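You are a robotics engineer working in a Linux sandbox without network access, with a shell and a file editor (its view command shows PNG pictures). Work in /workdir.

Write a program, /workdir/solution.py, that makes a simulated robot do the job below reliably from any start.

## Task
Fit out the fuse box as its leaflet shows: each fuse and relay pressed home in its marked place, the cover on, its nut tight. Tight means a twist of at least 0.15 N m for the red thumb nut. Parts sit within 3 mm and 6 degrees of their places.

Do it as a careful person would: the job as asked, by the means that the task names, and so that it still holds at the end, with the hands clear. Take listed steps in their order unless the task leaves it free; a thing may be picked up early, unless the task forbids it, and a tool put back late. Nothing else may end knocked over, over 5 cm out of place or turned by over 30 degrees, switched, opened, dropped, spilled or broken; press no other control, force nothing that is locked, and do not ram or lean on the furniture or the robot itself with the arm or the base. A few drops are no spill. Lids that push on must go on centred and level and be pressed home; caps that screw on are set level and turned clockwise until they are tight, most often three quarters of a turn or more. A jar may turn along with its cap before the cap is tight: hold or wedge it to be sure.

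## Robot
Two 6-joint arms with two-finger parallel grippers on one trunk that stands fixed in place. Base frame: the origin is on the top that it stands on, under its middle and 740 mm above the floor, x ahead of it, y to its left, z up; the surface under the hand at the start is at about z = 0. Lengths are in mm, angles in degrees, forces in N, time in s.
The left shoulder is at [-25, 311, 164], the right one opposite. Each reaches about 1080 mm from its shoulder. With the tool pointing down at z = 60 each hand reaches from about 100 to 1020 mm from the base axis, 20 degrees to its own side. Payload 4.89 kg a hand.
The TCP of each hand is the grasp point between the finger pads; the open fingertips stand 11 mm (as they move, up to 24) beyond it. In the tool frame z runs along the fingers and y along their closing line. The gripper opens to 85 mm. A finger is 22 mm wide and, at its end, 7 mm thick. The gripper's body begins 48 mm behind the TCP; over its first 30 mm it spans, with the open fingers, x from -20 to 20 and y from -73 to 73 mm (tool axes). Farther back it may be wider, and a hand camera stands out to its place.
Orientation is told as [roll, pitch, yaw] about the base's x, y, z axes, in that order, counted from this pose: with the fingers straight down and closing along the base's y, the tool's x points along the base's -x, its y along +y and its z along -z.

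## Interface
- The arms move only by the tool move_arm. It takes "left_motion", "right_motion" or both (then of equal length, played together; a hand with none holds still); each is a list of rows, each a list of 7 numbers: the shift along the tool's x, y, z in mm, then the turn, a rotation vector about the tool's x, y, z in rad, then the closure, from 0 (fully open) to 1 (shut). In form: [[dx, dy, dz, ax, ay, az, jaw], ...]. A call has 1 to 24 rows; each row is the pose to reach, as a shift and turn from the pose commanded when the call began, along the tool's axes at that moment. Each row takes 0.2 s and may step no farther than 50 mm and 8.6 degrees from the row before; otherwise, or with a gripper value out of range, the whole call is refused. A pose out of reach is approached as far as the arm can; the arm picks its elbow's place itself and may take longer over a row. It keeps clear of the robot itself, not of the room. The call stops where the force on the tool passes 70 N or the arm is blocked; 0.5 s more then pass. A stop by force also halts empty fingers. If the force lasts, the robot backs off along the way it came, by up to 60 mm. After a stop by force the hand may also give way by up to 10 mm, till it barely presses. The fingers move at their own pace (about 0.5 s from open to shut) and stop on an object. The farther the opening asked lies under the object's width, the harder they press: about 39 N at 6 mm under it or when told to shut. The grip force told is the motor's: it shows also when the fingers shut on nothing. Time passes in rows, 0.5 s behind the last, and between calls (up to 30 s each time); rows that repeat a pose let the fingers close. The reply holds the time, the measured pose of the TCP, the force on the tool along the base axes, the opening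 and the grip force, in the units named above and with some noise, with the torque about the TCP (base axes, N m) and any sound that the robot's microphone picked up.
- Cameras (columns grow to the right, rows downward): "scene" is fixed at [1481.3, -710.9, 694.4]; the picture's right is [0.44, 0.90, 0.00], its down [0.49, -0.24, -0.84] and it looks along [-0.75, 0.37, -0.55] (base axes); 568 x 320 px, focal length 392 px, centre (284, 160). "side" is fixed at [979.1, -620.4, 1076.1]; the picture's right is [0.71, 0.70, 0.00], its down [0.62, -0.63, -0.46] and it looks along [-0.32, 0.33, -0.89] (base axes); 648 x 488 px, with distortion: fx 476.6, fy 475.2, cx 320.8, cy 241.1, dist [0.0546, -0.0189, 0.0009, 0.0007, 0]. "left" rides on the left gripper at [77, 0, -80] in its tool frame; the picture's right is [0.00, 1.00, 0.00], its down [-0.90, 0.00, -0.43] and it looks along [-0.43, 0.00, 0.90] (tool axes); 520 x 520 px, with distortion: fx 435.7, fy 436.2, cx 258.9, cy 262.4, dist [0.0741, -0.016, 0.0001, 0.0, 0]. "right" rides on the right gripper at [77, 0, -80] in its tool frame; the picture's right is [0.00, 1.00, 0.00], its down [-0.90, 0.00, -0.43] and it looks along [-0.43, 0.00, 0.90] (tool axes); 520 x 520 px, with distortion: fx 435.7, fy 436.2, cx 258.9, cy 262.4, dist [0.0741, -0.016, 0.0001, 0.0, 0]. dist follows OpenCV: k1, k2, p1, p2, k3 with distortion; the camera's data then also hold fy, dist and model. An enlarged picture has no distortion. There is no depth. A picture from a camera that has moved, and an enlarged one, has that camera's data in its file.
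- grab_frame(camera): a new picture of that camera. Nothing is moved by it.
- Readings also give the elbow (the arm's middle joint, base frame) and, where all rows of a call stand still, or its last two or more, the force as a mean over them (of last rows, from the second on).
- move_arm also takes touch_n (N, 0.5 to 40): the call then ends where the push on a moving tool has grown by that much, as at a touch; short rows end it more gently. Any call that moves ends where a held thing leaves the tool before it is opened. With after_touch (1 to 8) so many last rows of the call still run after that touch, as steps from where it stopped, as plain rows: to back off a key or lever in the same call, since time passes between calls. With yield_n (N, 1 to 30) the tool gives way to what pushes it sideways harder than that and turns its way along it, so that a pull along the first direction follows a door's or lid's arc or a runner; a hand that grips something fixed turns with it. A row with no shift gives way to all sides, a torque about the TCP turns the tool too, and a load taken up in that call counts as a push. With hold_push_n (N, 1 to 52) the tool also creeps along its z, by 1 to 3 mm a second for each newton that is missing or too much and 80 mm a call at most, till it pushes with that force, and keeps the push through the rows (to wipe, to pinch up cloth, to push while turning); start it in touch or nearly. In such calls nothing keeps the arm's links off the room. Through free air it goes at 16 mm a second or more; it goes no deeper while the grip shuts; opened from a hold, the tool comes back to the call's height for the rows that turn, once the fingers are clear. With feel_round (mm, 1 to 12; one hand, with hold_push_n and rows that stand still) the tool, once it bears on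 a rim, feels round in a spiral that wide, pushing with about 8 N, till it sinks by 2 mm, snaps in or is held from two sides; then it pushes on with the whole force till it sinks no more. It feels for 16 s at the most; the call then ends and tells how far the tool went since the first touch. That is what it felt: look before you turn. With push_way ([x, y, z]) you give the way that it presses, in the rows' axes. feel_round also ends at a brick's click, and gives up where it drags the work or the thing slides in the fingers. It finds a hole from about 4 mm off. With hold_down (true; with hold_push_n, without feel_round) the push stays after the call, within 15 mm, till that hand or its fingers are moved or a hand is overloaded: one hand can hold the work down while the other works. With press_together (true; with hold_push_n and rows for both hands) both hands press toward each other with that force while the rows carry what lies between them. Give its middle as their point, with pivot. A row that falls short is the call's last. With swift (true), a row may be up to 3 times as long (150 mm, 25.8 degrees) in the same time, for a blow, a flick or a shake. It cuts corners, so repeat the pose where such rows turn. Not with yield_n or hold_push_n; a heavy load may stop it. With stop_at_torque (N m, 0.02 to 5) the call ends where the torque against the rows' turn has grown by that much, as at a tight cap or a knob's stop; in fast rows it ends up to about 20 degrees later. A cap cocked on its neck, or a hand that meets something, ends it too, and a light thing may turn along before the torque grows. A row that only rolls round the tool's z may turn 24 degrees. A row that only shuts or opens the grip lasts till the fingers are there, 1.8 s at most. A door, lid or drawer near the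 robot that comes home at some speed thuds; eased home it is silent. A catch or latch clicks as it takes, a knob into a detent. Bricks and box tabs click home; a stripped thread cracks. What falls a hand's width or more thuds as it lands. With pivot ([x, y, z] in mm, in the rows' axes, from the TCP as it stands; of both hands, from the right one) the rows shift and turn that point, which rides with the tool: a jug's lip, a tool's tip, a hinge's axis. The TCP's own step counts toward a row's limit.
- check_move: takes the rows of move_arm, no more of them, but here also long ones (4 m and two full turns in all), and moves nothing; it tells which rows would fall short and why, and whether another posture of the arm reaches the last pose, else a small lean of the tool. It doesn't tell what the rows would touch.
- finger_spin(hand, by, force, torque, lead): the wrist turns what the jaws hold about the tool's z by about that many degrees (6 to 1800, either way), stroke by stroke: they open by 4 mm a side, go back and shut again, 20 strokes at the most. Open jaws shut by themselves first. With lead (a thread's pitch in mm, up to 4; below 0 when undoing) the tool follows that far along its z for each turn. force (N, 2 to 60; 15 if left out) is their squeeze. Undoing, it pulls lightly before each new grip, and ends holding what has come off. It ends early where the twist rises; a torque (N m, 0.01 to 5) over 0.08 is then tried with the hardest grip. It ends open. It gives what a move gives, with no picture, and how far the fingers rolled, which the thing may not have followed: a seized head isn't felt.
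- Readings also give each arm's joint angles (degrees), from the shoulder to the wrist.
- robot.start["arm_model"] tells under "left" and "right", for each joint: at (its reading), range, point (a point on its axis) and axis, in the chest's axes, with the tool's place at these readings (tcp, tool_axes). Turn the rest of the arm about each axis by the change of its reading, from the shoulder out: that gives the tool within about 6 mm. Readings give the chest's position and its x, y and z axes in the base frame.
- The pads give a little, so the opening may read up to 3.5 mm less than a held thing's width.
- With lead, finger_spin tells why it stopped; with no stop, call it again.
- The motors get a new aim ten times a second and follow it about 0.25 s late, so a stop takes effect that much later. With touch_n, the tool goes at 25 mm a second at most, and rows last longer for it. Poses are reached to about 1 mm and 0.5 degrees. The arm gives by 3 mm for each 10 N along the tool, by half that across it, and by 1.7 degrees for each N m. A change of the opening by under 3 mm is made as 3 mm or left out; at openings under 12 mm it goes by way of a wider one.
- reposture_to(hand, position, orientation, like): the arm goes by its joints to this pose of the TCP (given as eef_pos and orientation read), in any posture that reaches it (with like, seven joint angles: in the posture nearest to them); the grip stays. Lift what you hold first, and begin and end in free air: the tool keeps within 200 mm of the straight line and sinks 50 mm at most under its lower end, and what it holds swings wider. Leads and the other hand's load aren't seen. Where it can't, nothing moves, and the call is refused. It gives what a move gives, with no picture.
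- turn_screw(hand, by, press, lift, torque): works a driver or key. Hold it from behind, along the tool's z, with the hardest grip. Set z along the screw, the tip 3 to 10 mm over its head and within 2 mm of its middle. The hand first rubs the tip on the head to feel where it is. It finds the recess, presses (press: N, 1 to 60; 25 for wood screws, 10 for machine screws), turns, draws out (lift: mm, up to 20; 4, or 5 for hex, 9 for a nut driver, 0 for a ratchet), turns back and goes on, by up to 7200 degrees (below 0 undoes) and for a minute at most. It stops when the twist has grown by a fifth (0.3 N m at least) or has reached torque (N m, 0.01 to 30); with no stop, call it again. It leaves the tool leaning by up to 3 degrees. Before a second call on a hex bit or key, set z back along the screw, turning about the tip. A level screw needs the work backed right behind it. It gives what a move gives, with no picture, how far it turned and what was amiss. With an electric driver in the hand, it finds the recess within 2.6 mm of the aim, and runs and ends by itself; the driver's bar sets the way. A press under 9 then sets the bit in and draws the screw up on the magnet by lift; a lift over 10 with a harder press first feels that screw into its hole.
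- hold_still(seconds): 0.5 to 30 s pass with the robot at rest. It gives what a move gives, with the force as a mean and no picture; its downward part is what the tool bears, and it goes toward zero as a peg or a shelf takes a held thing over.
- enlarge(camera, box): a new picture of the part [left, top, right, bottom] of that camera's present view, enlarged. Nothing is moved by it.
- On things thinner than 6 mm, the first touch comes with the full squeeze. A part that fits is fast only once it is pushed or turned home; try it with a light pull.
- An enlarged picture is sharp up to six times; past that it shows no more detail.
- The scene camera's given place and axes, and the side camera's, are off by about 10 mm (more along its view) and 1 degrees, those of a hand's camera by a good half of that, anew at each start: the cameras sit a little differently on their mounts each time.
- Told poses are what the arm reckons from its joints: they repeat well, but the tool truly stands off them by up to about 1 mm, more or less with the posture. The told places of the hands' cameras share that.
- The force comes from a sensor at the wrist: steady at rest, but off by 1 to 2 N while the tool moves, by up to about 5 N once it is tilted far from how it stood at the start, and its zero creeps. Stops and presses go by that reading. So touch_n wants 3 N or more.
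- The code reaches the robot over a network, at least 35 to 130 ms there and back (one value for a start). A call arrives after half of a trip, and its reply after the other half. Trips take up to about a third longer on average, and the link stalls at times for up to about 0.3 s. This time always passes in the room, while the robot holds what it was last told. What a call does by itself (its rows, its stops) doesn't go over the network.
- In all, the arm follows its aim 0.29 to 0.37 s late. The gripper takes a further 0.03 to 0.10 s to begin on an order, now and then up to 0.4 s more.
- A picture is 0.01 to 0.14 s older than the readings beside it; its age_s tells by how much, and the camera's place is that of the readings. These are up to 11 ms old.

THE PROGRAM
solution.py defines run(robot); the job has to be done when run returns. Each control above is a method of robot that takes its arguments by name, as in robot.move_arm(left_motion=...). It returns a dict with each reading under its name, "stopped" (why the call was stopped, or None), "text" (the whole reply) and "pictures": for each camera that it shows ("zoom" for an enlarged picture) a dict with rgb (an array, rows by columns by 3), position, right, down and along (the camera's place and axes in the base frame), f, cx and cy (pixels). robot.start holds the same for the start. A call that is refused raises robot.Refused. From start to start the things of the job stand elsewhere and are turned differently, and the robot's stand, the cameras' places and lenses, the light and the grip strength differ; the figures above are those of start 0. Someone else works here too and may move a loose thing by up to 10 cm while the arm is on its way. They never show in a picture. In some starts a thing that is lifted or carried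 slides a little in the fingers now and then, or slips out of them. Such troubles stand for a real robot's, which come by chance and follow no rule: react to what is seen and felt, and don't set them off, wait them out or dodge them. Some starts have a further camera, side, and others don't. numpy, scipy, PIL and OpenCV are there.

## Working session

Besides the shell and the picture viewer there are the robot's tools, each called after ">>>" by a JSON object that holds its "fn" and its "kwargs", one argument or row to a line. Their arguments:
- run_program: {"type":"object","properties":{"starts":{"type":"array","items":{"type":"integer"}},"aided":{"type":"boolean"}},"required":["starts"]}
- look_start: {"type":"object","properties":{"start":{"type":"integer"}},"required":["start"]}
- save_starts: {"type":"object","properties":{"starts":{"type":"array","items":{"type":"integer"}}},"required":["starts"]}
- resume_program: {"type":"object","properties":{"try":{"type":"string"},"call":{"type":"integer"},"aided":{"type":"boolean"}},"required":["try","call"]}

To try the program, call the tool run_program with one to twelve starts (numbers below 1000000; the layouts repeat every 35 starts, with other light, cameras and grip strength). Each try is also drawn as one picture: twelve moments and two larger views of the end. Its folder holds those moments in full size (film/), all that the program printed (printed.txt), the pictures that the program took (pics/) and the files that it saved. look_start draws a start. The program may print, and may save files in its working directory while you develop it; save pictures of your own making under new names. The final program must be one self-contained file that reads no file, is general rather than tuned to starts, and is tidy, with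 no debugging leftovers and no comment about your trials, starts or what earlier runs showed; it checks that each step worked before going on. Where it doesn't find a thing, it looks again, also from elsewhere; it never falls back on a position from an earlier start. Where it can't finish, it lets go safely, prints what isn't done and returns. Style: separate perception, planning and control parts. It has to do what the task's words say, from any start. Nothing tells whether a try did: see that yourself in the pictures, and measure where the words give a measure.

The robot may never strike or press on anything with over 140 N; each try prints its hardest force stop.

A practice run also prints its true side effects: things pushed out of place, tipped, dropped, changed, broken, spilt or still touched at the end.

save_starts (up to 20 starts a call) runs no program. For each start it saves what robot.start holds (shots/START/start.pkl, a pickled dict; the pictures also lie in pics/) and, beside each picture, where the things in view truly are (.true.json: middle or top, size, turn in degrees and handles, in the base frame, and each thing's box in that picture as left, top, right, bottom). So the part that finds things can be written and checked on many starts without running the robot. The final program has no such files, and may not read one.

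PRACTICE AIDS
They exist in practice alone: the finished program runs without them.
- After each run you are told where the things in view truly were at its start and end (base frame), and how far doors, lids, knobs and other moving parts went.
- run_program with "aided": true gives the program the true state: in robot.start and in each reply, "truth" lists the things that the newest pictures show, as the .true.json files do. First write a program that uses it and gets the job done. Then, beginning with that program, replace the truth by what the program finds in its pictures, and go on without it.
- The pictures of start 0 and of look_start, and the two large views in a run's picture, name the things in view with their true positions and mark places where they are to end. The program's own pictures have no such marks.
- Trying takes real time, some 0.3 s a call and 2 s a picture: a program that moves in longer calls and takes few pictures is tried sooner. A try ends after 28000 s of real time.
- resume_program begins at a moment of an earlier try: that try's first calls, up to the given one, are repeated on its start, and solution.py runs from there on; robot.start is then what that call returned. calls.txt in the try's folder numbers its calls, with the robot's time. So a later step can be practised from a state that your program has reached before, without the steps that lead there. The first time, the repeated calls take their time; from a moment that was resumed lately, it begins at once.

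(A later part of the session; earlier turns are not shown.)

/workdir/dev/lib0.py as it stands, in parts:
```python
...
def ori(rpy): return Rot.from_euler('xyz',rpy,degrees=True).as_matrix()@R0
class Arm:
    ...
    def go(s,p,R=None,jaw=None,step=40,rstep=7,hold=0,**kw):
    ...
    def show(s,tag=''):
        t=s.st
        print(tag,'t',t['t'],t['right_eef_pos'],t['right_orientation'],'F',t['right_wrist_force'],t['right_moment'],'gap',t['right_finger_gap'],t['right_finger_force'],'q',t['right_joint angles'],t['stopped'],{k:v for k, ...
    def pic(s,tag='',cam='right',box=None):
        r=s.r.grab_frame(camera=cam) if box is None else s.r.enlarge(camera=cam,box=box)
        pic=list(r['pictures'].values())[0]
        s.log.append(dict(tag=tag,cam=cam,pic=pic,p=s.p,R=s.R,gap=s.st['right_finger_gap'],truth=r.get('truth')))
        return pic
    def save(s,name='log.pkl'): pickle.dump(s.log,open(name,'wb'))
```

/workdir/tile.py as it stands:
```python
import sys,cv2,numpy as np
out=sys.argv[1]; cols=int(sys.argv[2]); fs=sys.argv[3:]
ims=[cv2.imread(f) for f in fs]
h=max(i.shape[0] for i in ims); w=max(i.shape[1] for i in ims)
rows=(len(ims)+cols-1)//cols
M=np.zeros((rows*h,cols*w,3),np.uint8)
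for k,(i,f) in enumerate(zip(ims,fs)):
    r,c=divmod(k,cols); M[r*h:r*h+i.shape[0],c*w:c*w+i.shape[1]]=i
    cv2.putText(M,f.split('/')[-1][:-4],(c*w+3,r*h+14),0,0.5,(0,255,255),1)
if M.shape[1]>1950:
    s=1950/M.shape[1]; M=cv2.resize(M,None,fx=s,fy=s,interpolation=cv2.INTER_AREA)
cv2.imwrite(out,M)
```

>>> {"fn": "run_program", "kwargs": {
  "starts": [0],
  "aided": true
}}

```text
start 0: the program ran to its end; ended at 42 s after 36 calls; force stops 0; side effects: none; picture: runs/004_start0/film.png
truly, at the start (base frame, mm): fuse block middle [856.0, -236.0, 47.0], turned 4.0 degrees; clear fuse cover middle [1066.0, -268.0, 34.0], turned 83.0 degrees; large yellow fuse middle [503.0, -317.0, 4.0], turned -162.0 degrees; large green fuse middle [686.0, -455.0, 4.0], turned -6.0 degrees; large orange fuse middle [807.0, -448.0, 4.0], turned 119.0 degrees; large red fuse middle [562.0, -429.0, 4.0], turned 11.0 degrees; large blue fuse middle [486.0, -423.0, 4.0], turned 154.0 degrees; large white fuse middle [874.0, -419.0, 4.0], turned 102.0 degrees; black relay middle [564.0, -216.0, 14.0], turned -90.0 degrees; grey relay middle [736.0, -441.0, 14.0], turned 80.0 degrees; red thumb nut middle [1000.0, -430.0, 8.0], turned 145.0 degrees; model water can middle [325.0, -403.0, 25.0], turned -90.0 degrees; mushroom vent middle [325.0, -351.0, 20.0], turned -90.0 degrees; model chimney middle [325.0, -299.0, 30.0], turned -90.0 degrees; bow board middle [255.0, -403.0, 32.0], turned -90.0 degrees; model boat leaflet middle [519.0, 30.0, 133.0], turned -90.0 degrees
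truly, at the end (base frame, mm): fuse block middle [856.0, -236.0, 47.0], turned 4.0 degrees; clear fuse cover middle [1066.0, -268.0, 34.0], turned 83.0 degrees; large yellow fuse middle [503.0, -317.0, 4.0], turned -162.0 degrees; large green fuse middle [686.0, -455.0, 4.0], turned -6.0 degrees; large orange fuse middle [807.0, -448.0, 4.0], turned 119.0 degrees; large red fuse middle [562.0, -429.0, 4.0], turned 11.0 degrees; large blue fuse middle [486.0, -423.0, 4.0], turned 154.0 degrees; large white fuse middle [874.0, -419.0, 4.0], turned 102.0 degrees; black relay middle [564.0, -216.0, 14.0], turned -90.0 degrees; grey relay middle [736.0, -441.0, 14.0], turned 80.0 degrees; red thumb nut middle [1000.0, -430.0, 8.0], turned 145.0 degrees; fuse stand middle [648.0, -315.0, 9.0], turned 0.0 degrees; model boat leaflet middle [519.0, 30.0, 133.0], turned -90.0 degrees; cabin roof middle [372.0, 30.0, 21.0], turned -90.0 degrees; roof rest middle [372.0, 30.0, 6.0], turned -90.0 degrees; model hull middle [255.0, 30.0, 26.0], turned -90.0 degrees
-58.1] None {}
e t 19.5 [830.5, -259.7, 159.1] [0.2, -0.4, -60.5] F [0.4, -0.2, -0.1] [0.01, 0.01, -0.02] gap 85.3 0.1 q [2.0, 42.9, 0.0, 58.1, 101.3, 90.2, 62.5] None {}
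e t 20.4 [830.0, -260.4, 160.4] [-0.1, 0.1, -59.9] F [-0.2, -0.1, 0.0] [-0.01, -0.04, -0.01] gap 85.3 0.0 q [1.9, 43.0, 0.0, 57.6, 100.5, 90.0, 61.8] None {}
f t 23.2 [829.6, -300.0, 160.4] [25.3, -0.2, 0.2] F [0.9, 0.6, 0.1] [-0.05, 0.06, 0.07] gap 85.3 0.1 q [-8.8, 41.0, 0.0, 63.6, 100.5, 65.0, -9.9] None {}
f t 24.1 [830.7, -300.5, 159.1] [24.9, 0.1, 0.1] F [0.7, 0.6, 0.2] [-0.07, 0.06, 0.04] gap 85.3 0.1 q [-8.7, 41.3, 0.0, 63.1, 100.3, 65.5, -9.7] None {}
g t 25.9 [859.7, -289.4, 140.3] [0.1, -20.0, -0.4] F [0.2, -0.1, -0.1] [0.01, 0.0, 0.01] gap 85.3 0.1 q [-0.3, 38.6, 0.0, 75.8, 134.5, 89.9, 0.2] None {}
g t 26.7 [860.7, -289.9, 140.3] [0.1, -20.1, 0.1] F [-0.2, 0.1, -0.4] [0.0, -0.07, -0.01] gap 85.3 0.0 q [-0.3, 38.7, 0.0, 75.7, 134.5, 89.8, -0.4] None {}
h t 28.1 [949.6, -330.0, 199.2] [-0.1, -29.6, 0.1] F [0.1, 0.0, -0.9] [0.0, -0.1, 0.0] gap 85.3 0.1 q [-3.3, 44.7, 0.0, 60.9, 135.3, 88.4, -3.0] None {}
h t 29.0 [949.5, -330.1, 200.6] [-0.1, -29.9, 0.1] F [-0.1, 0.3, -0.9] [-0.03, -0.12, -0.03] gap 85.3 0.1 q [-3.3, 44.6, 0.0, 61.1, 135.5, 88.4, -3.0] None {}
i t 31.4 [640.4, -329.6, 197.8] [-0.1, -0.6, 0.1] F [0.7, 0.0, 0.2] [0.01, 0.08, -0.01] gap 85.3 0.0 q [-4.3, 14.0, 0.0, 96.6, 111.1, 90.0, -4.4] None {}
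i t 32.3 [640.3, -330.3, 200.0] [0.2, 0.1, 0.1] F [0.4, 0.1, -0.2] [-0.03, 0.04, -0.02] gap 85.3 0.0 q [-4.5, 14.1, 0.0, 95.9, 109.9, 89.8, -4.6] None {}
j t 34.0 [519.5, -328.9, 80.6] [-0.1, 20.3, -0.3] F [0.1, -0.1, 0.5] [0.01, -0.04, 0.0] gap 85.3 0.0 q [-4.6, 16.8, 0.0, 108.9, 105.4, 91.6, -4.0] None {}
j t 34.9 [519.3, -330.5, 79.7] [0.2, 19.7, -0.2] F [0.0, 0.1, 0.3] [-0.02, -0.02, 0.0] gap 85.3 0.0 q [-4.8, 16.5, 0.0, 109.6, 106.3, 91.4, -4.4] None {}
k t 36.3 [560.8, -419.7, 60.2] [0.0, 0.3, 0.0] F [0.1, 0.0, 0.3] [-0.04, -0.01, -0.01] gap 34.0 0.1 q [-15.4, 14.0, 0.0, 120.2, 133.9, 90.0, -15.5] None {}
k t 37.5 [560.3, -420.3, 60.5] [-0.3, -0.1, 0.1] F [0.0, -0.2, 0.0] [0.02, -0.04, 0.0] gap 34.0 0.1 q [-15.4, 13.8, 0.0, 120.6, 134.6, 90.2, -15.5] None {}
l t 40.7 [719.8, -438.9, 89.3] [-0.1, 0.4, -79.9] F [-0.3, 0.2, 0.0] [-0.03, -0.08, 0.0] gap 34.0 0.0 q [-13.5, 29.7, 0.0, 91.2, 120.7, 89.7, 66.4] None {}
l t 41.6 [720.4, -440.0, 90.4] [0.2, -0.3, -80.0] F [0.1, -0.1, -0.3] [-0.01, 0.0, -0.02] gap 34.0 0.0 q [-13.4, 29.6, 0.0, 91.4, 121.2, 90.2, 66.6] None {}
```

```bash
cd /workdir; cut -c1-200 runs/004_start0/printed.txt | head -10; ls runs/004_start0; python3 tile.py v/t.png 4 $(ls runs/004_start0/pics/*_right.png | tail -12)
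```

```text
/workdir/runs/004_start0 True ['.link', 'solution.py', 'printed.txt', 'pics']
a t 3.1 [639.5, -330.5, 260.6] [0.0, 25.0, 0.2] F [-0.8, 0.4, 0.8] [-0.06, -0.16, 0.0] gap 85.3 0.1 q [-3.7, 26.9, 0.0, 66.1, 68.1, 91.6, -3.5] None {}
a t 4.8 [640.8, -330.2, 259.5] [0.0, 25.0, -0.3] F [-0.3, 0.3, 0.8] [-0.05, -0.09, 0.0] gap 85.3 0.0 q [-3.8, 27.1, 0.0, 66.0, 68.1, 91.5, -3.1] None {}
b t 7.3 [779.1, -258.7, 229.3] [0.0, 9.9, 0.1] F [-0.3, -0.3, 0.6] [0.02, -0.07, -0.01] gap 85.3 0.1 q [2.0, 40.4, 0.0, 50.0, 80.5, 89.6, 1.9] None {}
b t 9.1 [780.6, -260.7, 230.4] [0.0, 9.9, 0.1] F [0.0, -0.2, 0.3] [0.01, -0.01, -0.03] gap 85.3 0.1 q [1.9, 40.6, 0.0, 49.6, 80.3, 89.7, 1.8] None {}
c t 10.6 [849.5, -239.9, 159.4] [0.0, 0.3, 0.0] F [-0.2, -0.4, 0.5] [0.06, -0.08, -0.02] gap 85.3 0.0 q [3.3, 47.1, 0.0, 50.5, 97.3, 90.0, 3.3] None {}
c t 11.5 [849.5, -239.9, 159.4] [0.1, 0.1, 0.0] F [-0.3, -0.1, 0.4] [0.02, -0.08, -0.02] gap 85.3 0.1 q [3.3, 47.0, 0.0, 50.7, 97.5, 89.9, 3.3] None {}
d t 14.2 [830.8, -259.8, 161.3] [0.0, 0.1, 60.1] F [0.8, 0.4, -0.4] [-0.06, 0.1, -0.03] gap 85.3 0.1 q [2.0, 43.1, 0.0, 57.3, 100.5, 90.1, -58.1] None {}
d t 15.1 [829.3, -260.1, 159.7] [0.0, 0.1, 60.1] F [0.5, 0.2, -0.3] [-0.03, 0.06, -0.02] gap 85.3 0.0 q [1.9, 42.9, 0.0, 57.9, 100.8, 90.1, -58.1] None {}
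e t 19.5 [830.5, -259.7, 159.1] [0.2, -0.4, -60.5] F [0.4, -0.2, -0.1] [0.01, 0.01, -0.02] gap 85.3 0.1 q [2.0, 42.9, 0.0, 58.1, 101.3, 90.2, 62.5] None {}
calls.txt
film
film.png
log.pkl
pics
printed.txt
solution.py
```

View /workdir/v/t.png

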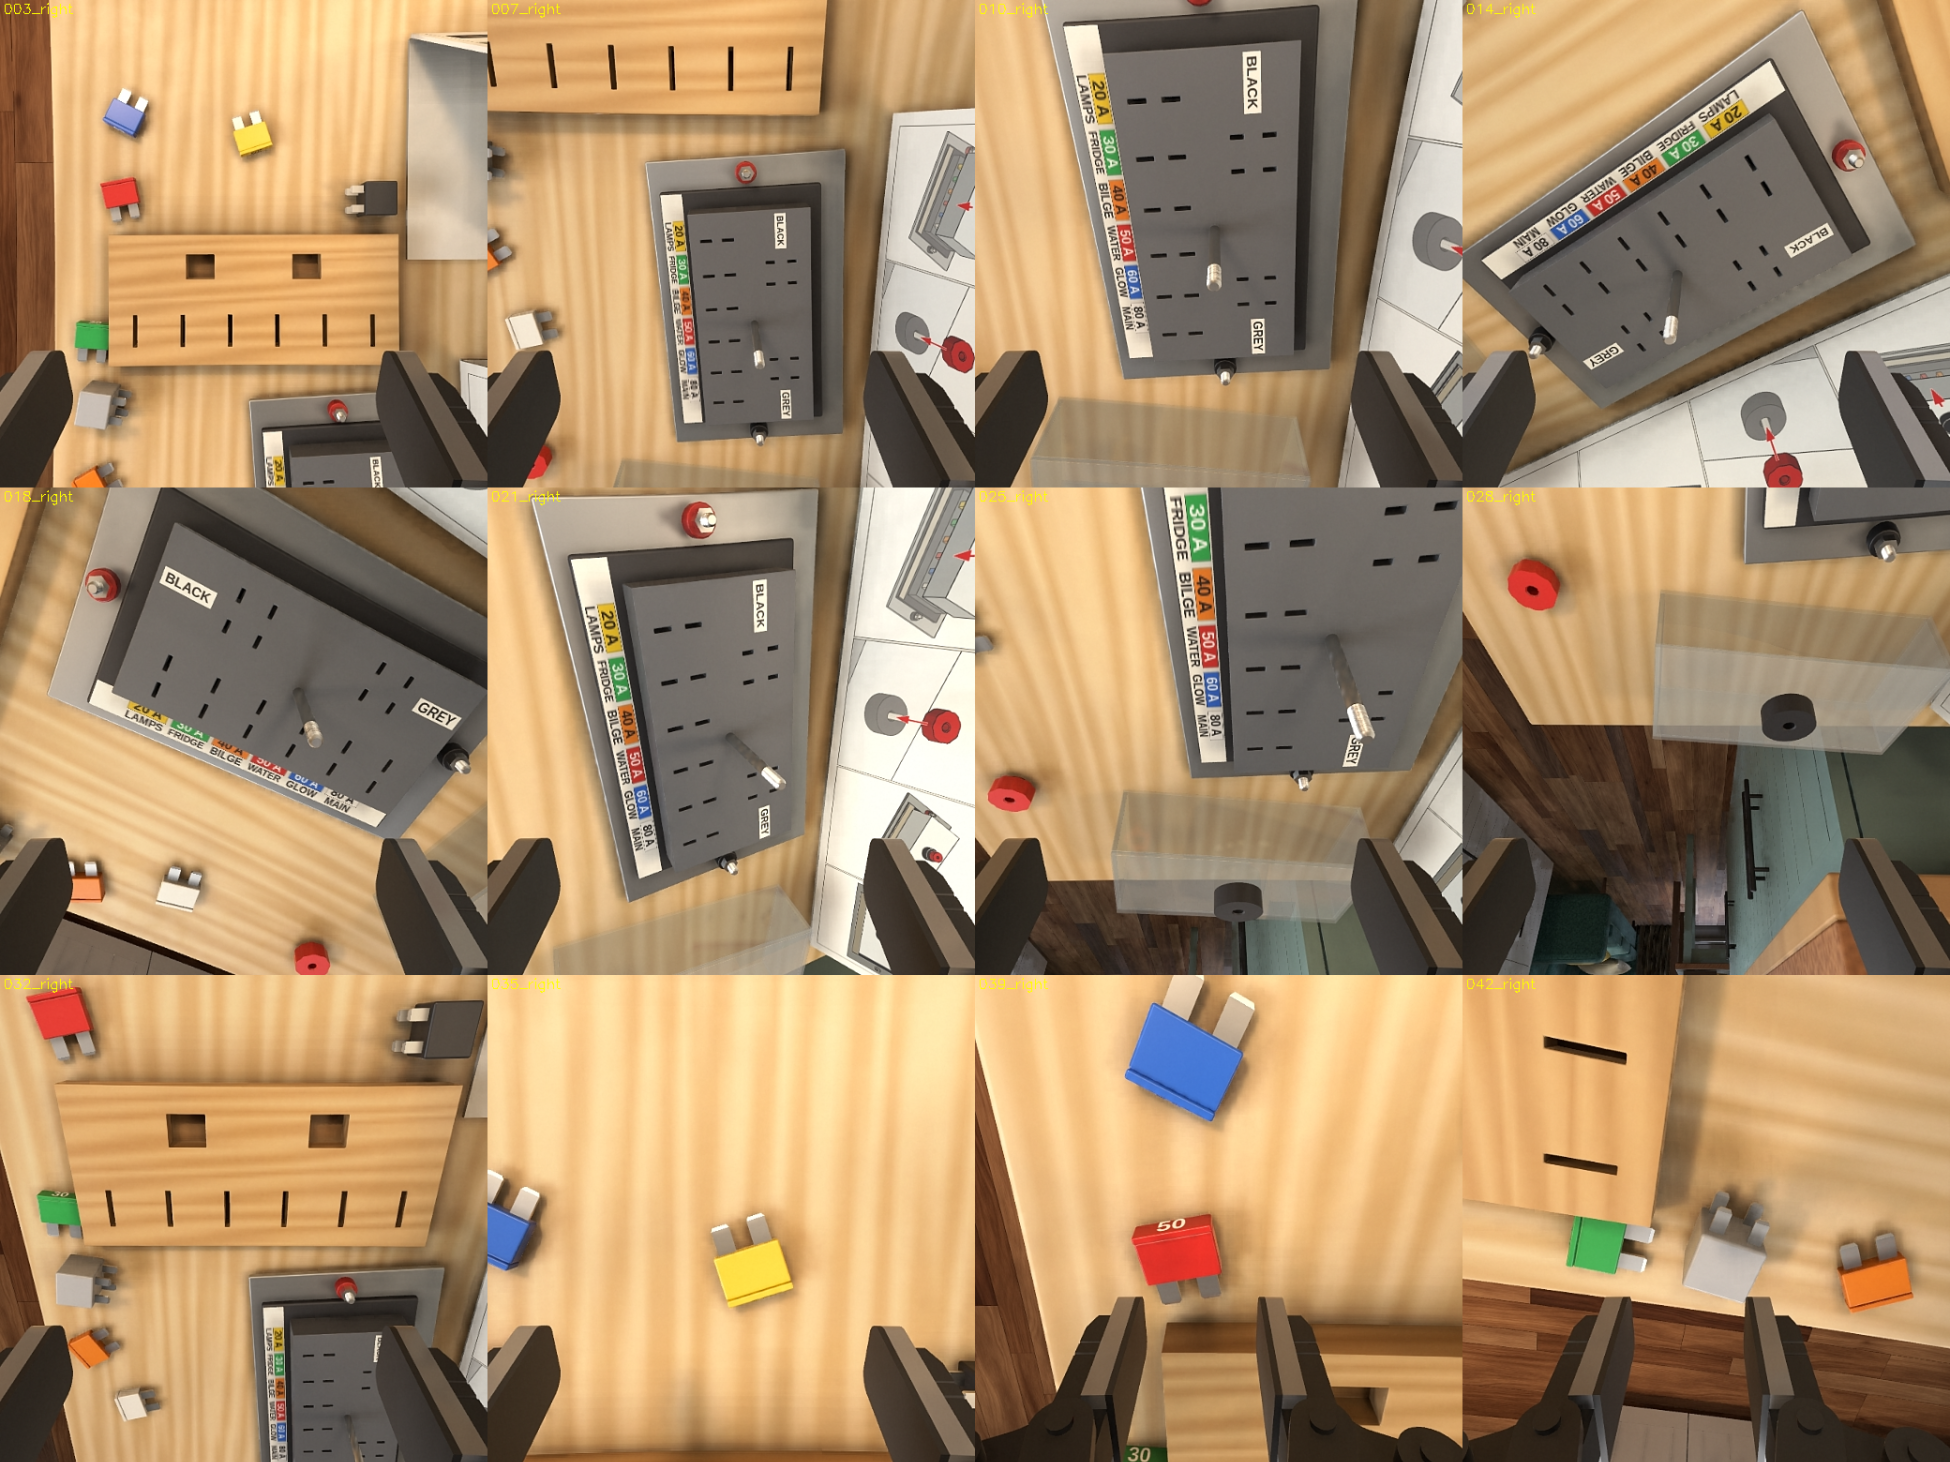

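```bash
cd /workdir; cat > dev/e2.py <<'E'
def run(robot):
    a=Arm(robot)
    a.go([520,-250,150],ori([0,0,0]),jaw=1); a.show()
    def mv(d,n=1,hold=0,jaw=1,**kw):
        rows=[[float(x)*k/n for x in d]+[jaw] for k in range(1,n+1)]
        a.st=robot.move_arm(right_motion=rows+[rows[-1]]*hold,**kw)
        t=a.st; print(d,n,hold,t['t'],t['right_eef_pos'],t['right_orientation'],t['right_wrist_force'],t['stopped'])
    for i in range(3):
        a.st=robot.hold_still(seconds=0.5); print('hold',a.st['right_eef_pos'],a.st['right_orientation'])
    for i in range(4): mv([0,0,0,0,0,0])
    for i in range(8): mv([0,0.3,0,0,0,0])
    for i in range(8): mv([0,-0.3,0,0,0,0])
    for i in range(8): mv([0.3,0,0,0,0,0])
    for i in range(8): mv([-0.3,0,0,0,0,0])
    for i in range(4):
        mv([0,0,-20,0,0,0],2); mv([0,0,20,0,0,0],2)
    for i in range(4):
        mv([0,0,-20,0,0,0],4,4); mv([0,0,20,0,0,0],4,4)
    # finger tip length at several openings
    for jaw in (1,0.85,0.65,0.5,0.0):
        a.go([450,-330,40],ori([0,0,0]),jaw=jaw,hold=3)
        a.go([450,-330,0],touch_n=5,step=2,hold=0); a.show('touch %.2f'%jaw)
        a.st=robot.hold_still(seconds=0.5); a.show()
        a.go([450,-330,40])
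E
cat dev/lib0.py dev/e2.py > solution.py
```

```text
(no output)
```

>>> {"fn": "run_program", "kwargs": {
  "starts": [0]
}}

```text
start 0: the program ran to its end; ended at 98 s after 76 calls; force stops 0; side effects: none; picture: runs/005_start0/film.png
truly, at the start (base frame, mm): fuse block middle [856.0, -236.0, 47.0], turned 4.0 degrees; clear fuse cover middle [1066.0, -268.0, 34.0], turned 83.0 degrees; large yellow fuse middle [503.0, -317.0, 4.0], turned -162.0 degrees; large green fuse middle [686.0, -455.0, 4.0], turned -6.0 degrees; large orange fuse middle [807.0, -448.0, 4.0], turned 119.0 degrees; large red fuse middle [562.0, -429.0, 4.0], turned 11.0 degrees; large blue fuse middle [486.0, -423.0, 4.0], turned 154.0 degrees; large white fuse middle [874.0, -419.0, 4.0], turned 102.0 degrees; black relay middle [564.0, -216.0, 14.0], turned -90.0 degrees; grey relay middle [736.0, -441.0, 14.0], turned 80.0 degrees; red thumb nut middle [1000.0, -430.0, 8.0], turned 145.0 degrees; model water can middle [325.0, -403.0, 25.0], turned -90.0 degrees; mushroom vent middle [325.0, -351.0, 20.0], turned -90.0 degrees; model chimney middle [325.0, -299.0, 30.0], turned -90.0 degrees; bow board middle [255.0, -403.0, 32.0], turned -90.0 degrees; model boat leaflet middle [519.0, 30.0, 133.0], turned -90.0 degrees
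truly, at the end (base frame, mm): fuse block middle [856.0, -236.0, 47.0], turned 4.0 degrees; clear fuse cover middle [1066.0, -268.0, 34.0], turned 83.0 degrees; large yellow fuse middle [503.0, -317.0, 4.0], turned -162.0 degrees; large green fuse middle [686.0, -455.0, 4.0], turned -6.0 degrees; large orange fuse middle [807.0, -448.0, 4.0], turned 119.0 degrees; large red fuse middle [562.0, -429.0, 4.0], turned 11.0 degrees; large blue fuse middle [486.0, -423.0, 4.0], turned 154.0 degrees; large white fuse middle [874.0, -419.0, 4.0], turned 102.0 degrees; black relay middle [564.0, -216.0, 14.0], turned -90.0 degrees; grey relay middle [736.0, -441.0, 14.0], turned 80.0 degrees; red thumb nut middle [1000.0, -430.0, 8.0], turned 145.0 degrees; mushroom vent middle [325.0, -351.0, 20.0], turned -90.0 degrees; model chimney middle [325.0, -299.0, 30.0], turned -90.0 degrees; model water can middle [325.0, -403.0, 25.0], turned -90.0 degrees; mushroom vent middle [325.0, -247.0, 20.0], turned -90.0 degrees; peg board middle [290.0, -325.0, 8.0], turned -90.0 degrees
.1, 0.0, 0.0] F [0.7, -0.4, 0.5] [0.06, 0.04, 0.01] gap 12.7 0.0 q [-6.6, 6.9, 0.0, 137.9, 144.7, 89.9, -6.6] stopped in row 10 (right hand): the force on the tool changed by as much as was asked; the commanded pose now lies on the row's line, as far along as the tool got {'stopped in row 10 (right hand)': "the force on the tool changed by as much as was asked; the commanded pose now lies on the row's line, as far along as the tool got"}
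 t 77.0 [449.6, -330.0, 23.5] [0.1, 0.0, 0.0] F [0.7, -0.3, 0.3] [0.06, 0.06, 0.01] gap 12.7 0.0 q [-6.6, 6.9, 0.0, 137.9, 144.8, 89.9, -6.6] None {}
touch 0.65 t 82.2 [449.8, -330.0, 22.7] [0.1, 0.0, 0.0] F [0.3, -0.3, 0.9] [0.03, 0.03, -0.01] gap 30.0 0.6 q [-6.6, 7.0, 0.0, 138.0, 145.0, 89.9, -6.6] stopped in row 11 (right hand): the force on the tool changed by as much as was asked; the commanded pose now lies on the row's line, as far along as the tool got {'stopped in row 11 (right hand)': "the force on the tool changed by as much as was asked; the commanded pose now lies on the row's line, as far along as the tool got"}
 t 83.3 [449.7, -330.0, 22.7] [0.1, 0.0, 0.0] F [0.6, -0.4, 0.8] [0.05, 0.06, -0.01] gap 30.0 0.5 q [-6.6, 7.0, 0.0, 138.0, 145.0, 89.9, -6.6] None {}
touch 0.50 t 88.7 [449.9, -330.0, 21.3] [-0.3, 0.2, 0.0] F [0.4, -0.2, 0.5] [0.04, 0.02, -0.02] gap 42.9 0.1 q [-6.4, 7.3, 0.0, 137.9, 145.0, 90.3, -6.4] stopped in row 12 (right hand): the force on the tool changed by as much as was asked; the commanded pose now lies on the row's line, as far along as the tool got {'stopped in row 12 (right hand)': "the force on the tool changed by as much as was asked; the commanded pose now lies on the row's line, as far along as the tool got"}
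 t 89.7 [449.9, -330.0, 21.3] [-0.3, 0.2, 0.0] F [0.2, -0.2, 0.2] [0.04, 0.0, -0.02] gap 42.9 0.3 q [-6.3, 7.3, 0.0, 137.9, 145.1, 90.3, -6.3] None {}
touch 0.00 t 96.2 [450.3, -330.2, 10.2] [0.1, 0.0, 0.0] F [0.0, -0.1, 1.1] [0.0, -0.05, -0.01] gap 85.3 0.5 q [-6.7, 9.2, 0.0, 138.5, 147.7, 89.9, -6.6] stopped in row 17 (right hand): the force on the tool changed by as much as was asked; the commanded pose now lies on the row's line, as far along as the tool got {'stopped in row 17 (right hand)': "the force on the tool changed by as much as was asked; the commanded pose now lies on the row's line, as far along as the tool got"}
 t 97.3 [450.3, -330.2, 10.2] [0.2, -0.1, 0.0] F [0.6, 0.0, 1.1] [-0.01, 0.04, 0.0] gap 85.3 0.1 q [-6.7, 9.2, 0.0, 138.6, 147.8, 89.8, -6.7] None {}
```

```bash
cd /workdir; cat $(ls -d runs/* | tail -1)/printed.txt | cut -c1-260
```

```text
 t 2.1 [520.0, -249.6, 150.3] [-0.3, 0.2, 0.0] F [-0.1, 0.0, 0.2] [0.0, -0.05, -0.02] gap 0.0 31.9 q [4.6, 4.5, 0.0, 115.4, 119.6, 90.2, 4.6] None {}
hold [519.9, -249.9, 150.3] [-0.1, 0.1, 0.0]
hold [519.9, -249.9, 150.3] [-0.1, 0.1, 0.0]
hold [519.9, -249.9, 150.3] [-0.1, 0.1, 0.0]
[0, 0, 0, 0, 0, 0] 1 0 6.2 [519.9, -249.9, 150.3] [-0.1, 0.1, 0.0] [-0.5, -0.3, 0.0] None
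[0, 0, 0, 0, 0, 0] 1 0 7.1 [519.9, -249.9, 150.3] [-0.1, 0.1, 0.0] [-0.2, 0.0, 0.2] None
[0, 0, 0, 0, 0, 0] 1 0 8.0 [519.9, -249.9, 150.3] [-0.1, 0.1, 0.0] [-0.3, 0.0, 0.2] None
[0, 0, 0, 0, 0, 0] 1 0 8.9 [519.9, -249.9, 150.3] [-0.1, 0.1, 0.0] [-0.2, -0.3, 0.2] None
[0, 0.3, 0, 0, 0, 0] 1 0 9.8 [519.9, -249.9, 150.3] [-0.1, 0.1, 0.0] [-0.3, 0.2, 0.2] None
[0, 0.3, 0, 0, 0, 0] 1 0 10.7 [519.9, -249.9, 150.3] [-0.1, 0.1, 0.0] [-0.2, 0.0, 0.1] None
[0, 0.3, 0, 0, 0, 0] 1 0 11.6 [520.3, -249.0, 150.0] [-0.1, 0.1, 0.0] [0.2, -0.1, 0.4] None
[0, 0.3, 0, 0, 0, 0] 1 0 12.5 [520.3, -249.0, 150.0] [-0.1, 0.1, 0.0] [0.0, -0.1, -0.1] None
[0, 0.3, 0, 0, 0, 0] 1 0 13.4 [520.3, -249.0, 150.0] [-0.1, 0.1, 0.0] [0.3, -0.2, 0.2] None
[0, 0.3, 0, 0, 0, 0] 1 0 14.3 [519.9, -247.8, 150.2] [-0.1, 0.1, 0.0] [0.2, 0.0, -0.2] None
[0, 0.3, 0, 0, 0, 0] 1 0 15.2 [519.9, -247.8, 150.2] [-0.1, 0.1, 0.0] [0.2, -0.1, -0.1] None
[0, 0.3, 0, 0, 0, 0] 1 0 16.1 [519.9, -247.8, 150.2] [-0.1, 0.1, 0.0] [0.6, 0.2, 0.1] None
[0, -0.3, 0, 0, 0, 0] 1 0 17.0 [519.9, -247.8, 150.2] [-0.1, 0.1, 0.0] [0.5, 0.0, -0.3] None
[0, -0.3, 0, 0, 0, 0] 1 0 17.9 [519.9, -247.8, 150.2] [-0.1, 0.1, 0.0] [0.1, 0.2, 0.0] None
[0, -0.3, 0, 0, 0, 0] 1 0 18.8 [519.9, -247.8, 150.2] [-0.1, 0.1, 0.0] [0.3, 0.1, -0.1] None
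[0, -0.3, 0, 0, 0, 0] 1 0 19.6 [519.6, -248.7, 150.2] [-0.1, 0.1, 0.0] [0.3, -0.3, -0.3] None
[0, -0.3, 0, 0, 0, 0] 1 0 20.5 [520.4, -249.0, 150.3] [-0.1, 0.1, 0.0] [-0.1, -0.6, 0.3] None
[0, -0.3, 0, 0, 0, 0] 1 0 21.4 [520.4, -249.0, 150.3] [-0.1, 0.1, 0.0] [0.0, -0.6, 0.1] None
[0, -0.3, 0, 0, 0, 0] 1 0 22.3 [520.0, -249.9, 150.3] [-0.1, 0.1, 0.0] [-0.1, 0.0, 0.0] None
[0, -0.3, 0, 0, 0, 0] 1 0 23.2 [520.0, -249.9, 150.3] [-0.1, 0.1, 0.0] [0.1, 0.4, 0.0] None
[0.3, 0, 0, 0, 0, 0] 1 0 24.1 [520.0, -249.9, 150.3] [-0.1, 0.1, 0.0] [0.0, -0.4, -0.2] None
[0.3, 0, 0, 0, 0, 0] 1 0 25.0 [520.0, -249.9, 150.3] [-0.1, 0.1, 0.0] [0.0, 0.3, 0.3] None
[0.3, 0, 0, 0, 0, 0] 1 0 25.9 [519.1, -249.7, 150.0] [-0.1, 0.1, 0.0] [-0.2, -0.4, 0.0] None
[0.3, 0, 0, 0, 0, 0] 1 0 26.8 [519.1, -249.7, 150.1] [-0.1, 0.1, 0.0] [-0.1, 0.0, -0.2] None
[0.3, 0, 0, 0, 0, 0] 1 0 27.7 [518.7, -250.4, 150.1] [-0.1, 0.1, 0.0] [0.0, -0.2, -0.1] None
[0.3, 0, 0, 0, 0, 0] 1 0 28.7 [518.4, -250.3, 150.1] [-0.1, 0.1, 0.0] [0.1, -0.1, 0.3] None
[0.3, 0, 0, 0, 0, 0] 1 0 29.6 [517.8, -249.8, 150.0] [-0.1, 0.1, 0.0] [0.1, -0.1, 0.2] None
[0.3, 0, 0, 0, 0, 0] 1 0 30.5 [517.8, -249.8, 150.0] [-0.1, 0.1, 0.0] [-0.2, -0.1, 0.0] None
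[-0.3, 0, 0, 0, 0, 0] 1 0 31.4 [517.8, -249.8, 150.0] [-0.1, 0.1, 0.0] [0.1, -0.3, 0.2] None
[-0.3, 0, 0, 0, 0, 0] 1 0 32.3 [517.8, -249.8, 150.0] [-0.1, 0.1, 0.0] [0.3, -0.3, 0.3] None
[-0.3, 0, 0, 0, 0, 0] 1 0 33.3 [518.2, -250.0, 150.1] [-0.1, 0.1, 0.0] [0.1, -0.3, 0.3] None
[-0.3, 0, 0, 0, 0, 0] 1 0 34.2 [518.6, -250.5, 150.1] [-0.1, 0.1, 0.0] [0.2, -0.2, 0.4] None
[-0.3, 0, 0, 0, 0, 0] 1 0 35.1 [518.6, -250.5, 150.1] [-0.1, 0.1, 0.0] [-0.1, -0.1, 0.4] None
[-0.3, 0, 0, 0, 0, 0] 1 0 36.0 [519.2, -249.3, 149.9] [-0.1, 0.1, 0.0] [0.1, 0.3, 0.1] None
[-0.3, 0, 0, 0, 0, 0] 1 0 36.9 [520.1, -249.9, 150.2] [-0.1, 0.1, 0.0] [0.0, -0.6, 0.1] None
[-0.3, 0, 0, 0, 0, 0] 1 0 37.8 [520.1, -249.9, 150.2] [-0.1, 0.1, 0.0] [0.5, -0.3, 0.0] None
[0, 0, -20, 0, 0, 0] 2 0 38.9 [519.8, -250.0, 170.4] [-0.1, 0.1, 0.0] [0.1, -0.2, -0.2] None
[0, 0, 20, 0, 0, 0] 2 0 40.0 [519.8, -249.9, 150.0] [-0.1, 0.1, 0.0] [0.2, 0.2, 0.6] None
[0, 0, -20, 0, 0, 0] 2 0 41.1 [519.4, -249.9, 169.9] [-0.1, 0.1, 0.0] [0.4, -0.1, -1.0] None
[0, 0, 20, 0, 0, 0] 2 0 42.2 [519.4, -249.8, 149.5] [-0.1, 0.1, 0.0] [0.0, -0.4, 0.2] None
[0, 0, -20, 0, 0, 0] 2 0 43.3 [520.0, -250.3, 169.6] [-0.1, 0.1, 0.0] [0.0, -0.3, -0.7] None
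[0, 0, 20, 0, 0, 0] 2 0 44.4 [520.0, -250.3, 149.8] [-0.1, 0.1, 0.0] [0.0, -0.1, 0.3] None
[0, 0, -20, 0, 0, 0] 2 0 45.5 [519.8, -250.3, 170.0] [-0.1, 0.1, 0.0] [-0.4, 0.0, -0.5] None
[0, 0, 20, 0, 0, 0] 2 0 46.6 [519.8, -250.3, 150.1] [-0.1, 0.1, 0.0] [-0.3, -0.2, 0.4] None
[0, 0, -20, 0, 0, 0] 4 4 48.9 [520.0, -249.9, 170.0] [-0.1, 0.1, 0.0] [0.2, -0.5, -0.5] None
[0, 0, 20, 0, 0, 0] 4 4 51.2 [519.9, -249.8, 150.1] [-0.1, 0.1, 0.0] [0.4, -0.4, 0.1] None
[0, 0, -20, 0, 0, 0] 4 4 53.5 [519.6, -250.0, 169.7] [-0.1, 0.1, 0.0] [0.0, -0.3, -0.8] None
[0, 0, 20, 0, 0, 0] 4 4 55.8 [519.8, -249.9, 149.6] [-0.1, 0.1, 0.0] [0.0, -0.1, 0.5] None
[0, 0, -20, 0, 0, 0] 4 4 58.0 [519.5, -249.9, 169.5] [-0.1, 0.1, 0.0] [0.3, -0.2, -0.4] None
[0, 0, 20, 0, 0, 0] 4 4 60.4 [519.8, -250.0, 150.1] [-0.1, 0.1, 0.0] [0.1, -0.3, 0.4] None
[0, 0, -20, 0, 0, 0] 4 4 62.6 [519.6, -250.2, 169.5] [-0.1, 0.1, 0.0] [-0.3, -0.1, -0.8] None
[0, 0, 20, 0, 0, 0] 4 4 65.0 [519.4, -249.9, 150.0] [-0.1, 0.1, 0.0] [0.1, -0.3, -0.1] None
touch 1.00 t 69.8 [450.6, -330.0, 22.9] [0.1, 0.1, 0.0] F [0.2, -0.4, 0.8] [0.06, -0.04, 0.0] gap 0.0 31.7 q [-6.6, 7.0, 0.0, 137.8, 144.8, 89.9, -6.6] stopped in row 11 (right hand): the force on the tool changed by as much as was asked; the commanded pose no
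 t 70.8 [450.5, -330.0, 22.9] [0.1, 0.0, 0.0] F [0.6, -0.1, 0.4] [0.03, 0.04, -0.01] gap 0.0 31.0 q [-6.6, 7.0, 0.0, 137.8, 144.8, 89.9, -6.6] None {}
touch 0.85 t 75.9 [449.6, -329.9, 23.5] [0.1, 0.0, 0.0] F [0.7, -0.4, 0.5] [0.06, 0.04, 0.01] gap 12.7 0.0 q [-6.6, 6.9, 0.0, 137.9, 144.7, 89.9, -6.6] stopped in row 10 (right hand): the force on the tool changed by as much as was asked; the commanded pose no
 t 77.0 [449.6, -330.0, 23.5] [0.1, 0.0, 0.0] F [0.7, -0.3, 0.3] [0.06, 0.06, 0.01] gap 12.7 0.0 q [-6.6, 6.9, 0.0, 137.9, 144.8, 89.9, -6.6] None {}
touch 0.65 t 82.2 [449.8, -330.0, 22.7] [0.1, 0.0, 0.0] F [0.3, -0.3, 0.9] [0.03, 0.03, -0.01] gap 30.0 0.6 q [-6.6, 7.0, 0.0, 138.0, 145.0, 89.9, -6.6] stopped in row 11 (right hand): the force on the tool changed by as much as was asked; the commanded pose n
 t 83.3 [449.7, -330.0, 22.7] [0.1, 0.0, 0.0] F [0.6, -0.4, 0.8] [0.05, 0.06, -0.01] gap 30.0 0.5 q [-6.6, 7.0, 0.0, 138.0, 145.0, 89.9, -6.6] None {}
touch 0.50 t 88.7 [449.9, -330.0, 21.3] [-0.3, 0.2, 0.0] F [0.4, -0.2, 0.5] [0.04, 0.02, -0.02] gap 42.9 0.1 q [-6.4, 7.3, 0.0, 137.9, 145.0, 90.3, -6.4] stopped in row 12 (right hand): the force on the tool changed by as much as was asked; the commanded pose 
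 t 89.7 [449.9, -330.0, 21.3] [-0.3, 0.2, 0.0] F [0.2, -0.2, 0.2] [0.04, 0.0, -0.02] gap 42.9 0.3 q [-6.3, 7.3, 0.0, 137.9, 145.1, 90.3, -6.3] None {}
touch 0.00 t 96.2 [450.3, -330.2, 10.2] [0.1, 0.0, 0.0] F [0.0, -0.1, 1.1] [0.0, -0.05, -0.01] gap 85.3 0.5 q [-6.7, 9.2, 0.0, 138.5, 147.7, 89.9, -6.6] stopped in row 17 (right hand): the force on the tool changed by as much as was asked; the commanded pose n
 t 97.3 [450.3, -330.2, 10.2] [0.2, -0.1, 0.0] F [0.6, 0.0, 1.1] [-0.01, 0.04, 0.0] gap 85.3 0.1 q [-6.7, 9.2, 0.0, 138.6, 147.8, 89.8, -6.7] None {}
```

```bash
cd /workdir
cat > dev/cv0.py <<'E'
import numpy as np, cv2, pickle
from scipy.spatial.transform import Rotation as Rot
from scipy.optimize import least_squares
def camR(pic):
    R=np.array([pic['right'],pic['down'],pic['along']],float).T
    u,_,vt=np.linalg.svd(R); return u@vt
def project(pic,P,cal=np.zeros(6)):
    R=camR(pic); c=pic['position']+R@cal[:3]; R=R@Rot.from_rotvec(cal[3:6]).as_matrix()
    q=(np.asarray(P,float)-c)@R; x=q[...,0]/q[...,2]; y=q[...,1]/q[...,2]
    if pic.get('dist') is not None:
        k1,k2,p1,p2,k3=pic['dist']; r2=x*x+y*y; g=1+r2*(k1+r2*(k2+r2*k3))
        x,y=x*g+2*p1*x*y+p2*(r2+2*x*x),y*g+p1*(r2+2*y*y)+2*p2*x*y
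    return np.stack([x*pic['f']+pic['cx']-.5,y*pic.get('fy',pic['f'])+pic['cy']-.5],-1)
def onplane(pic,uv,z,cal=np.zeros(6)):
    R=camR(pic); c=pic['position']+R@cal[:3]; R=R@Rot.from_rotvec(cal[3:6]).as_matrix()
    K=np.array([[pic['f'],0,pic['cx']-.5],[0,pic.get('fy',pic['f']),pic['cy']-.5],[0,0,1]])
    n=cv2.undistortPoints(np.asarray(uv,float).reshape(-1,1,2),K,np.array(pic.get('dist',np.zeros(5)),float)).reshape(-1,2)
    d=np.c_[n,np.ones(len(n))]@R.T
    return c+d*((z-c[2])/d[:,2:])
def ortho(pic,x0,x1,y0,y1,z,res,cal=np.zeros(6),T=np.eye(4)):
    X,Y=np.meshgrid(np.arange(x0,x1,res),np.arange(y1,y0,-res))
    P=np.stack([X,Y,X*0+z],-1)@T[:3,:3].T+T[:3,3]
    uv=project(pic,P,cal).astype(np.float32)
    return cv2.remap(pic['rgb'],uv[...,0],uv[...,1],cv2.INTER_CUBIC)
def darkblobs(rgb,k=15):
    g=cv2.cvtColor(rgb,cv2.COLOR_RGB2GRAY).astype(np.float32)
    bg=cv2.morphologyEx(cv2.GaussianBlur(g,(0,0),0.8),cv2.MORPH_CLOSE,np.ones((k,k),np.uint8))
    d=(bg-g)/(bg+5)
    n,lab,st,_=cv2.connectedComponentsWithStats((d>0.4).astype(np.uint8))
    out=[]
    for i in range(1,n):
        if 12<st[i,4]<900:
            m=cv2.dilate((lab==i).astype(np.uint8),np.ones((3,3),np.uint8))>0
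            y,x=np.nonzero(m); w=np.clip(d[m]-0.1,0,None); out.append([x@w/w.sum(),y@w/w.sum(),st[i,4]])
    return np.array(out)
E
cat > dev/ba1.py <<'E'
from cv0 import *
L=pickle.load(open('../runs/004_start0/log.pkl','rb'))
c=L[2]['pic']
px=np.array([(1137,101),(1171,99),(1145,159),(1177,157),(1152,210),(1183,208),(1159,255),(1188,253),(1165,297),(1192,295),(1170,334),(1196,333),(1237,137),(1270,135),(1238,172),(1269,170),(1243,279),(1270,278),(1244,305),(1270,303)],float)/(1950/2080)-[1040,0]
P=onplane(c,px,30)
pa=np.array([(135,330),(183,330),(230,330),(277,330),(325,330),(373,330)],float)/(1950/2080)
P=np.vstack([P,onplane(L[0]['pic'],pa,18)])
cal=np.zeros(6); B=[darkblobs(l['pic']['rgb']) for l in L]
for gate,views in((8,[0,2,1,8]),(9,[0,1,2,3,4,5,6,8]),(4,[0,1,2,3,4,5,6,8,11]),(2,[0,1,2,3,4,5,6,8,11])):
    obs=[]
    for i in views:
        uv=project(L[i]['pic'],P,cal)
        for j,u in enumerate(uv):
            d=np.linalg.norm(B[i][:,:2]-u,axis=1)
            if d.min()<gate: obs.append((i,j,*B[i][d.argmin(),:2]))
    obs=np.array(obs)
    def res(x):
        Q=x[6:].reshape(-1,3)
        r=[(project(L[i]['pic'],Q[obs[obs[:,0]==i,1].astype(int)],x[:6])-obs[obs[:,0]==i,2:]).ravel() for i in views]
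        return np.concatenate(r+[x[:3]/20,x[3:6]/0.03,(Q-P).ravel()/200])
    s=least_squares(res,np.r_[cal,P.ravel()],loss='soft_l1',f_scale=0.5,x_scale='jac'); cal=s.x[:6]; P=s.x[6:].reshape(-1,3)
    print(len(obs),np.median(abs(s.fun)),cal[:3].round(2),np.degrees(cal[3:]).round(2))
np.set_printoptions(suppress=True,precision=2)
F=P[:12]; m=F.mean(0); ax=np.linalg.svd((F-m)[:,:2])[2][0]; yaw=np.arctan2(ax[1],ax[0]); yaw=(yaw+np.pi/2)%np.pi-np.pi/2; print(m,np.degrees(yaw))
Rz=Rot.from_euler('z',yaw).as_matrix()
print((P[:20]-[856,-236,0])@Rz); print(P[20:])
pickle.dump((cal,P,yaw),open('cal0.pkl','wb'))
E
cd dev; python3 ba1.py
```

```text
74 0.028498833041439298 [-0.07 -5.66  1.96] [ 0.21  0.24 -0.04]
144 0.07532793569140495 [ 4.49 -4.27  1.04] [ 0.23  0.17 -0.11]
152 0.08837456573976965 [ 4.39 -4.13  0.97] [ 0.26  0.19 -0.1 ]
149 0.07948594403671905 [ 4.33 -4.09  0.94] [ 0.27  0.21 -0.09]
[ 858.59 -261.3    31.7 ] 3.744964836100519
[[-66.67 -33.39  31.8 ]
 [-66.67 -17.39  32.  ]
 [-39.63 -33.4   31.78]
 [-39.62 -17.4   31.74]
 [-12.57 -33.42  31.7 ]
 [-12.57 -17.47  31.72]
 [ 14.43 -33.39  31.67]
 [ 14.47 -17.42  31.69]
 [ 41.55 -33.51  31.5 ]
 [ 41.5  -17.38  31.62]
 [ 68.39 -33.35  31.68]
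 [ 68.59 -17.42  31.45]
 [-47.69  12.67  32.05]
 [-47.68  28.63  32.05]
 [-30.63  12.62  31.93]
 [-30.66  28.6   32.01]
 [ 32.49  12.64  31.62]
 [ 32.56  28.62  31.69]
 [ 49.55  12.55  31.58]
 [ 49.65  28.6   31.46]]
[[ 675.7  -417.17   12.8 ]
 [ 674.5  -375.99   16.42]
 [ 674.45 -336.01   15.99]
 [ 674.55 -296.     16.08]
 [ 674.59 -255.99   16.47]
 [ 674.77 -215.93   16.37]]
```

```bash
cd /workdir; cat > dev/e3.py <<'E'
def aim(a,P,dist,pitch,yaw=0,roll=0,size=60,tag=''):
    R=ori([roll,pitch,yaw]) if np.isscalar(pitch) else pitch
    al=R@np.array([-0.43,0,0.903]); 
    a.go(np.array(P)-al*dist-R@np.array([77,0,-80]),R,hold=2)
    h=size/2/dist*436
    a.pic(tag,box=[int(260-h),int(260-h),int(260+h),int(260+h)])
def run(robot):
    a=Arm(robot)
    aim(a,[503,-317,5],190,25.5,tag='fuse')
    aim(a,[503,-317,5],190,-15,tag='fuse')
    aim(a,[564,-216,14],200,25.5,tag='relay')
    aim(a,[564,-216,14],200,-15,tag='relay')
    aim(a,[564,-216,14],220,-20,yaw=90,tag='relay')
    aim(a,[620,-360,18],200,25.5,tag='pocket')
    aim(a,[674,-376,18],200,25.5,tag='slot')
    aim(a,[790,-266,32],260,25.5,tag='bslot')
    aim(a,[815,-218,32],260,20,tag='rslot')
    aim(a,[856,-236,60],260,-25,size=120,tag='stud')
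    aim(a,[856,-236,30],300,-25,yaw=90,size=280,tag='blockside')
    aim(a,[856,-236,30],300,10,yaw=0,size=280,tag='block')
    aim(a,[1000,-430,10],260,-10,tag='nut')
    aim(a,[1000,-430,10],260,-35,tag='nut')
    aim(a,[1066,-268,60],280,-15,size=100,tag='knob')
    aim(a,[1066,-268,60],280,-45,size=100,tag='knob')
    a.pic('cover')
    a.go([750,-400,350],ori([0,0,90])); a.pic('leaf')
    a.go([650,-300,350],ori([0,10,0])); a.pic('leaf')
    a.go([850,-300,330],ori([0,-10,20])); a.pic('leaf')
    a.save()
E
cat dev/lib0.py dev/e3.py > solution.py
```

```text
(no output)
```

>>> {"fn": "run_program", "kwargs": {
  "starts": [0]
}}

```text
start 0: the program ran to its end; ended at 51 s after 39 calls; force stops 0; side effects: none; picture: runs/006_start0/film.png
truly, at the start (base frame, mm): fuse block middle [856.0, -236.0, 47.0], turned 4.0 degrees; clear fuse cover middle [1066.0, -268.0, 34.0], turned 83.0 degrees; large yellow fuse middle [503.0, -317.0, 4.0], turned -162.0 degrees; large green fuse middle [686.0, -455.0, 4.0], turned -6.0 degrees; large orange fuse middle [807.0, -448.0, 4.0], turned 119.0 degrees; large red fuse middle [562.0, -429.0, 4.0], turned 11.0 degrees; large blue fuse middle [486.0, -423.0, 4.0], turned 154.0 degrees; large white fuse middle [874.0, -419.0, 4.0], turned 102.0 degrees; black relay middle [564.0, -216.0, 14.0], turned -90.0 degrees; grey relay middle [736.0, -441.0, 14.0], turned 80.0 degrees; red thumb nut middle [1000.0, -430.0, 8.0], turned 145.0 degrees; model water can middle [325.0, -403.0, 25.0], turned -90.0 degrees; mushroom vent middle [325.0, -351.0, 20.0], turned -90.0 degrees; model chimney middle [325.0, -299.0, 30.0], turned -90.0 degrees; bow board middle [255.0, -403.0, 32.0], turned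 -90.0 degrees; model boat leaflet middle [519.0, 30.0, 133.0], turned -90.0 degrees
truly, at the end (base frame, mm): fuse block middle [856.0, -236.0, 47.0], turned 4.0 degrees; clear fuse cover middle [1066.0, -268.0, 34.0], turned 83.0 degrees; large yellow fuse middle [503.0, -317.0, 4.0], turned -162.0 degrees; large green fuse middle [686.0, -455.0, 4.0], turned -6.0 degrees; large orange fuse middle [807.0, -448.0, 4.0], turned 119.0 degrees; large red fuse middle [562.0, -429.0, 4.0], turned 11.0 degrees; large blue fuse middle [486.0, -423.0, 4.0], turned 154.0 degrees; large white fuse middle [874.0, -419.0, 4.0], turned 102.0 degrees; black relay middle [564.0, -216.0, 14.0], turned -90.0 degrees; grey relay middle [736.0, -441.0, 14.0], turned 80.0 degrees; red thumb nut middle [1000.0, -430.0, 8.0], turned 145.0 degrees; model boat leaflet middle [489.0, 29.0, 133.0], turned -97.0 degrees; cabin roof middle [362.0, 32.0, 21.0], turned -97.0 degrees; roof rest middle [362.0, 32.0, 6.0], turned -97.0 degrees; model hull middle [255.0, 30.0, 26.0], turned -90.0 degrees; fuse box leaflet middle [911.0, -38.0, 133.0], turned 1.0 degrees
```

```bash
cd /workdir; R=$(ls -d runs/* | tail -1); python3 tile.py v/t.png 5 $(ls $R/pics/*.png | tail -20)
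```

```text
(no output)
```

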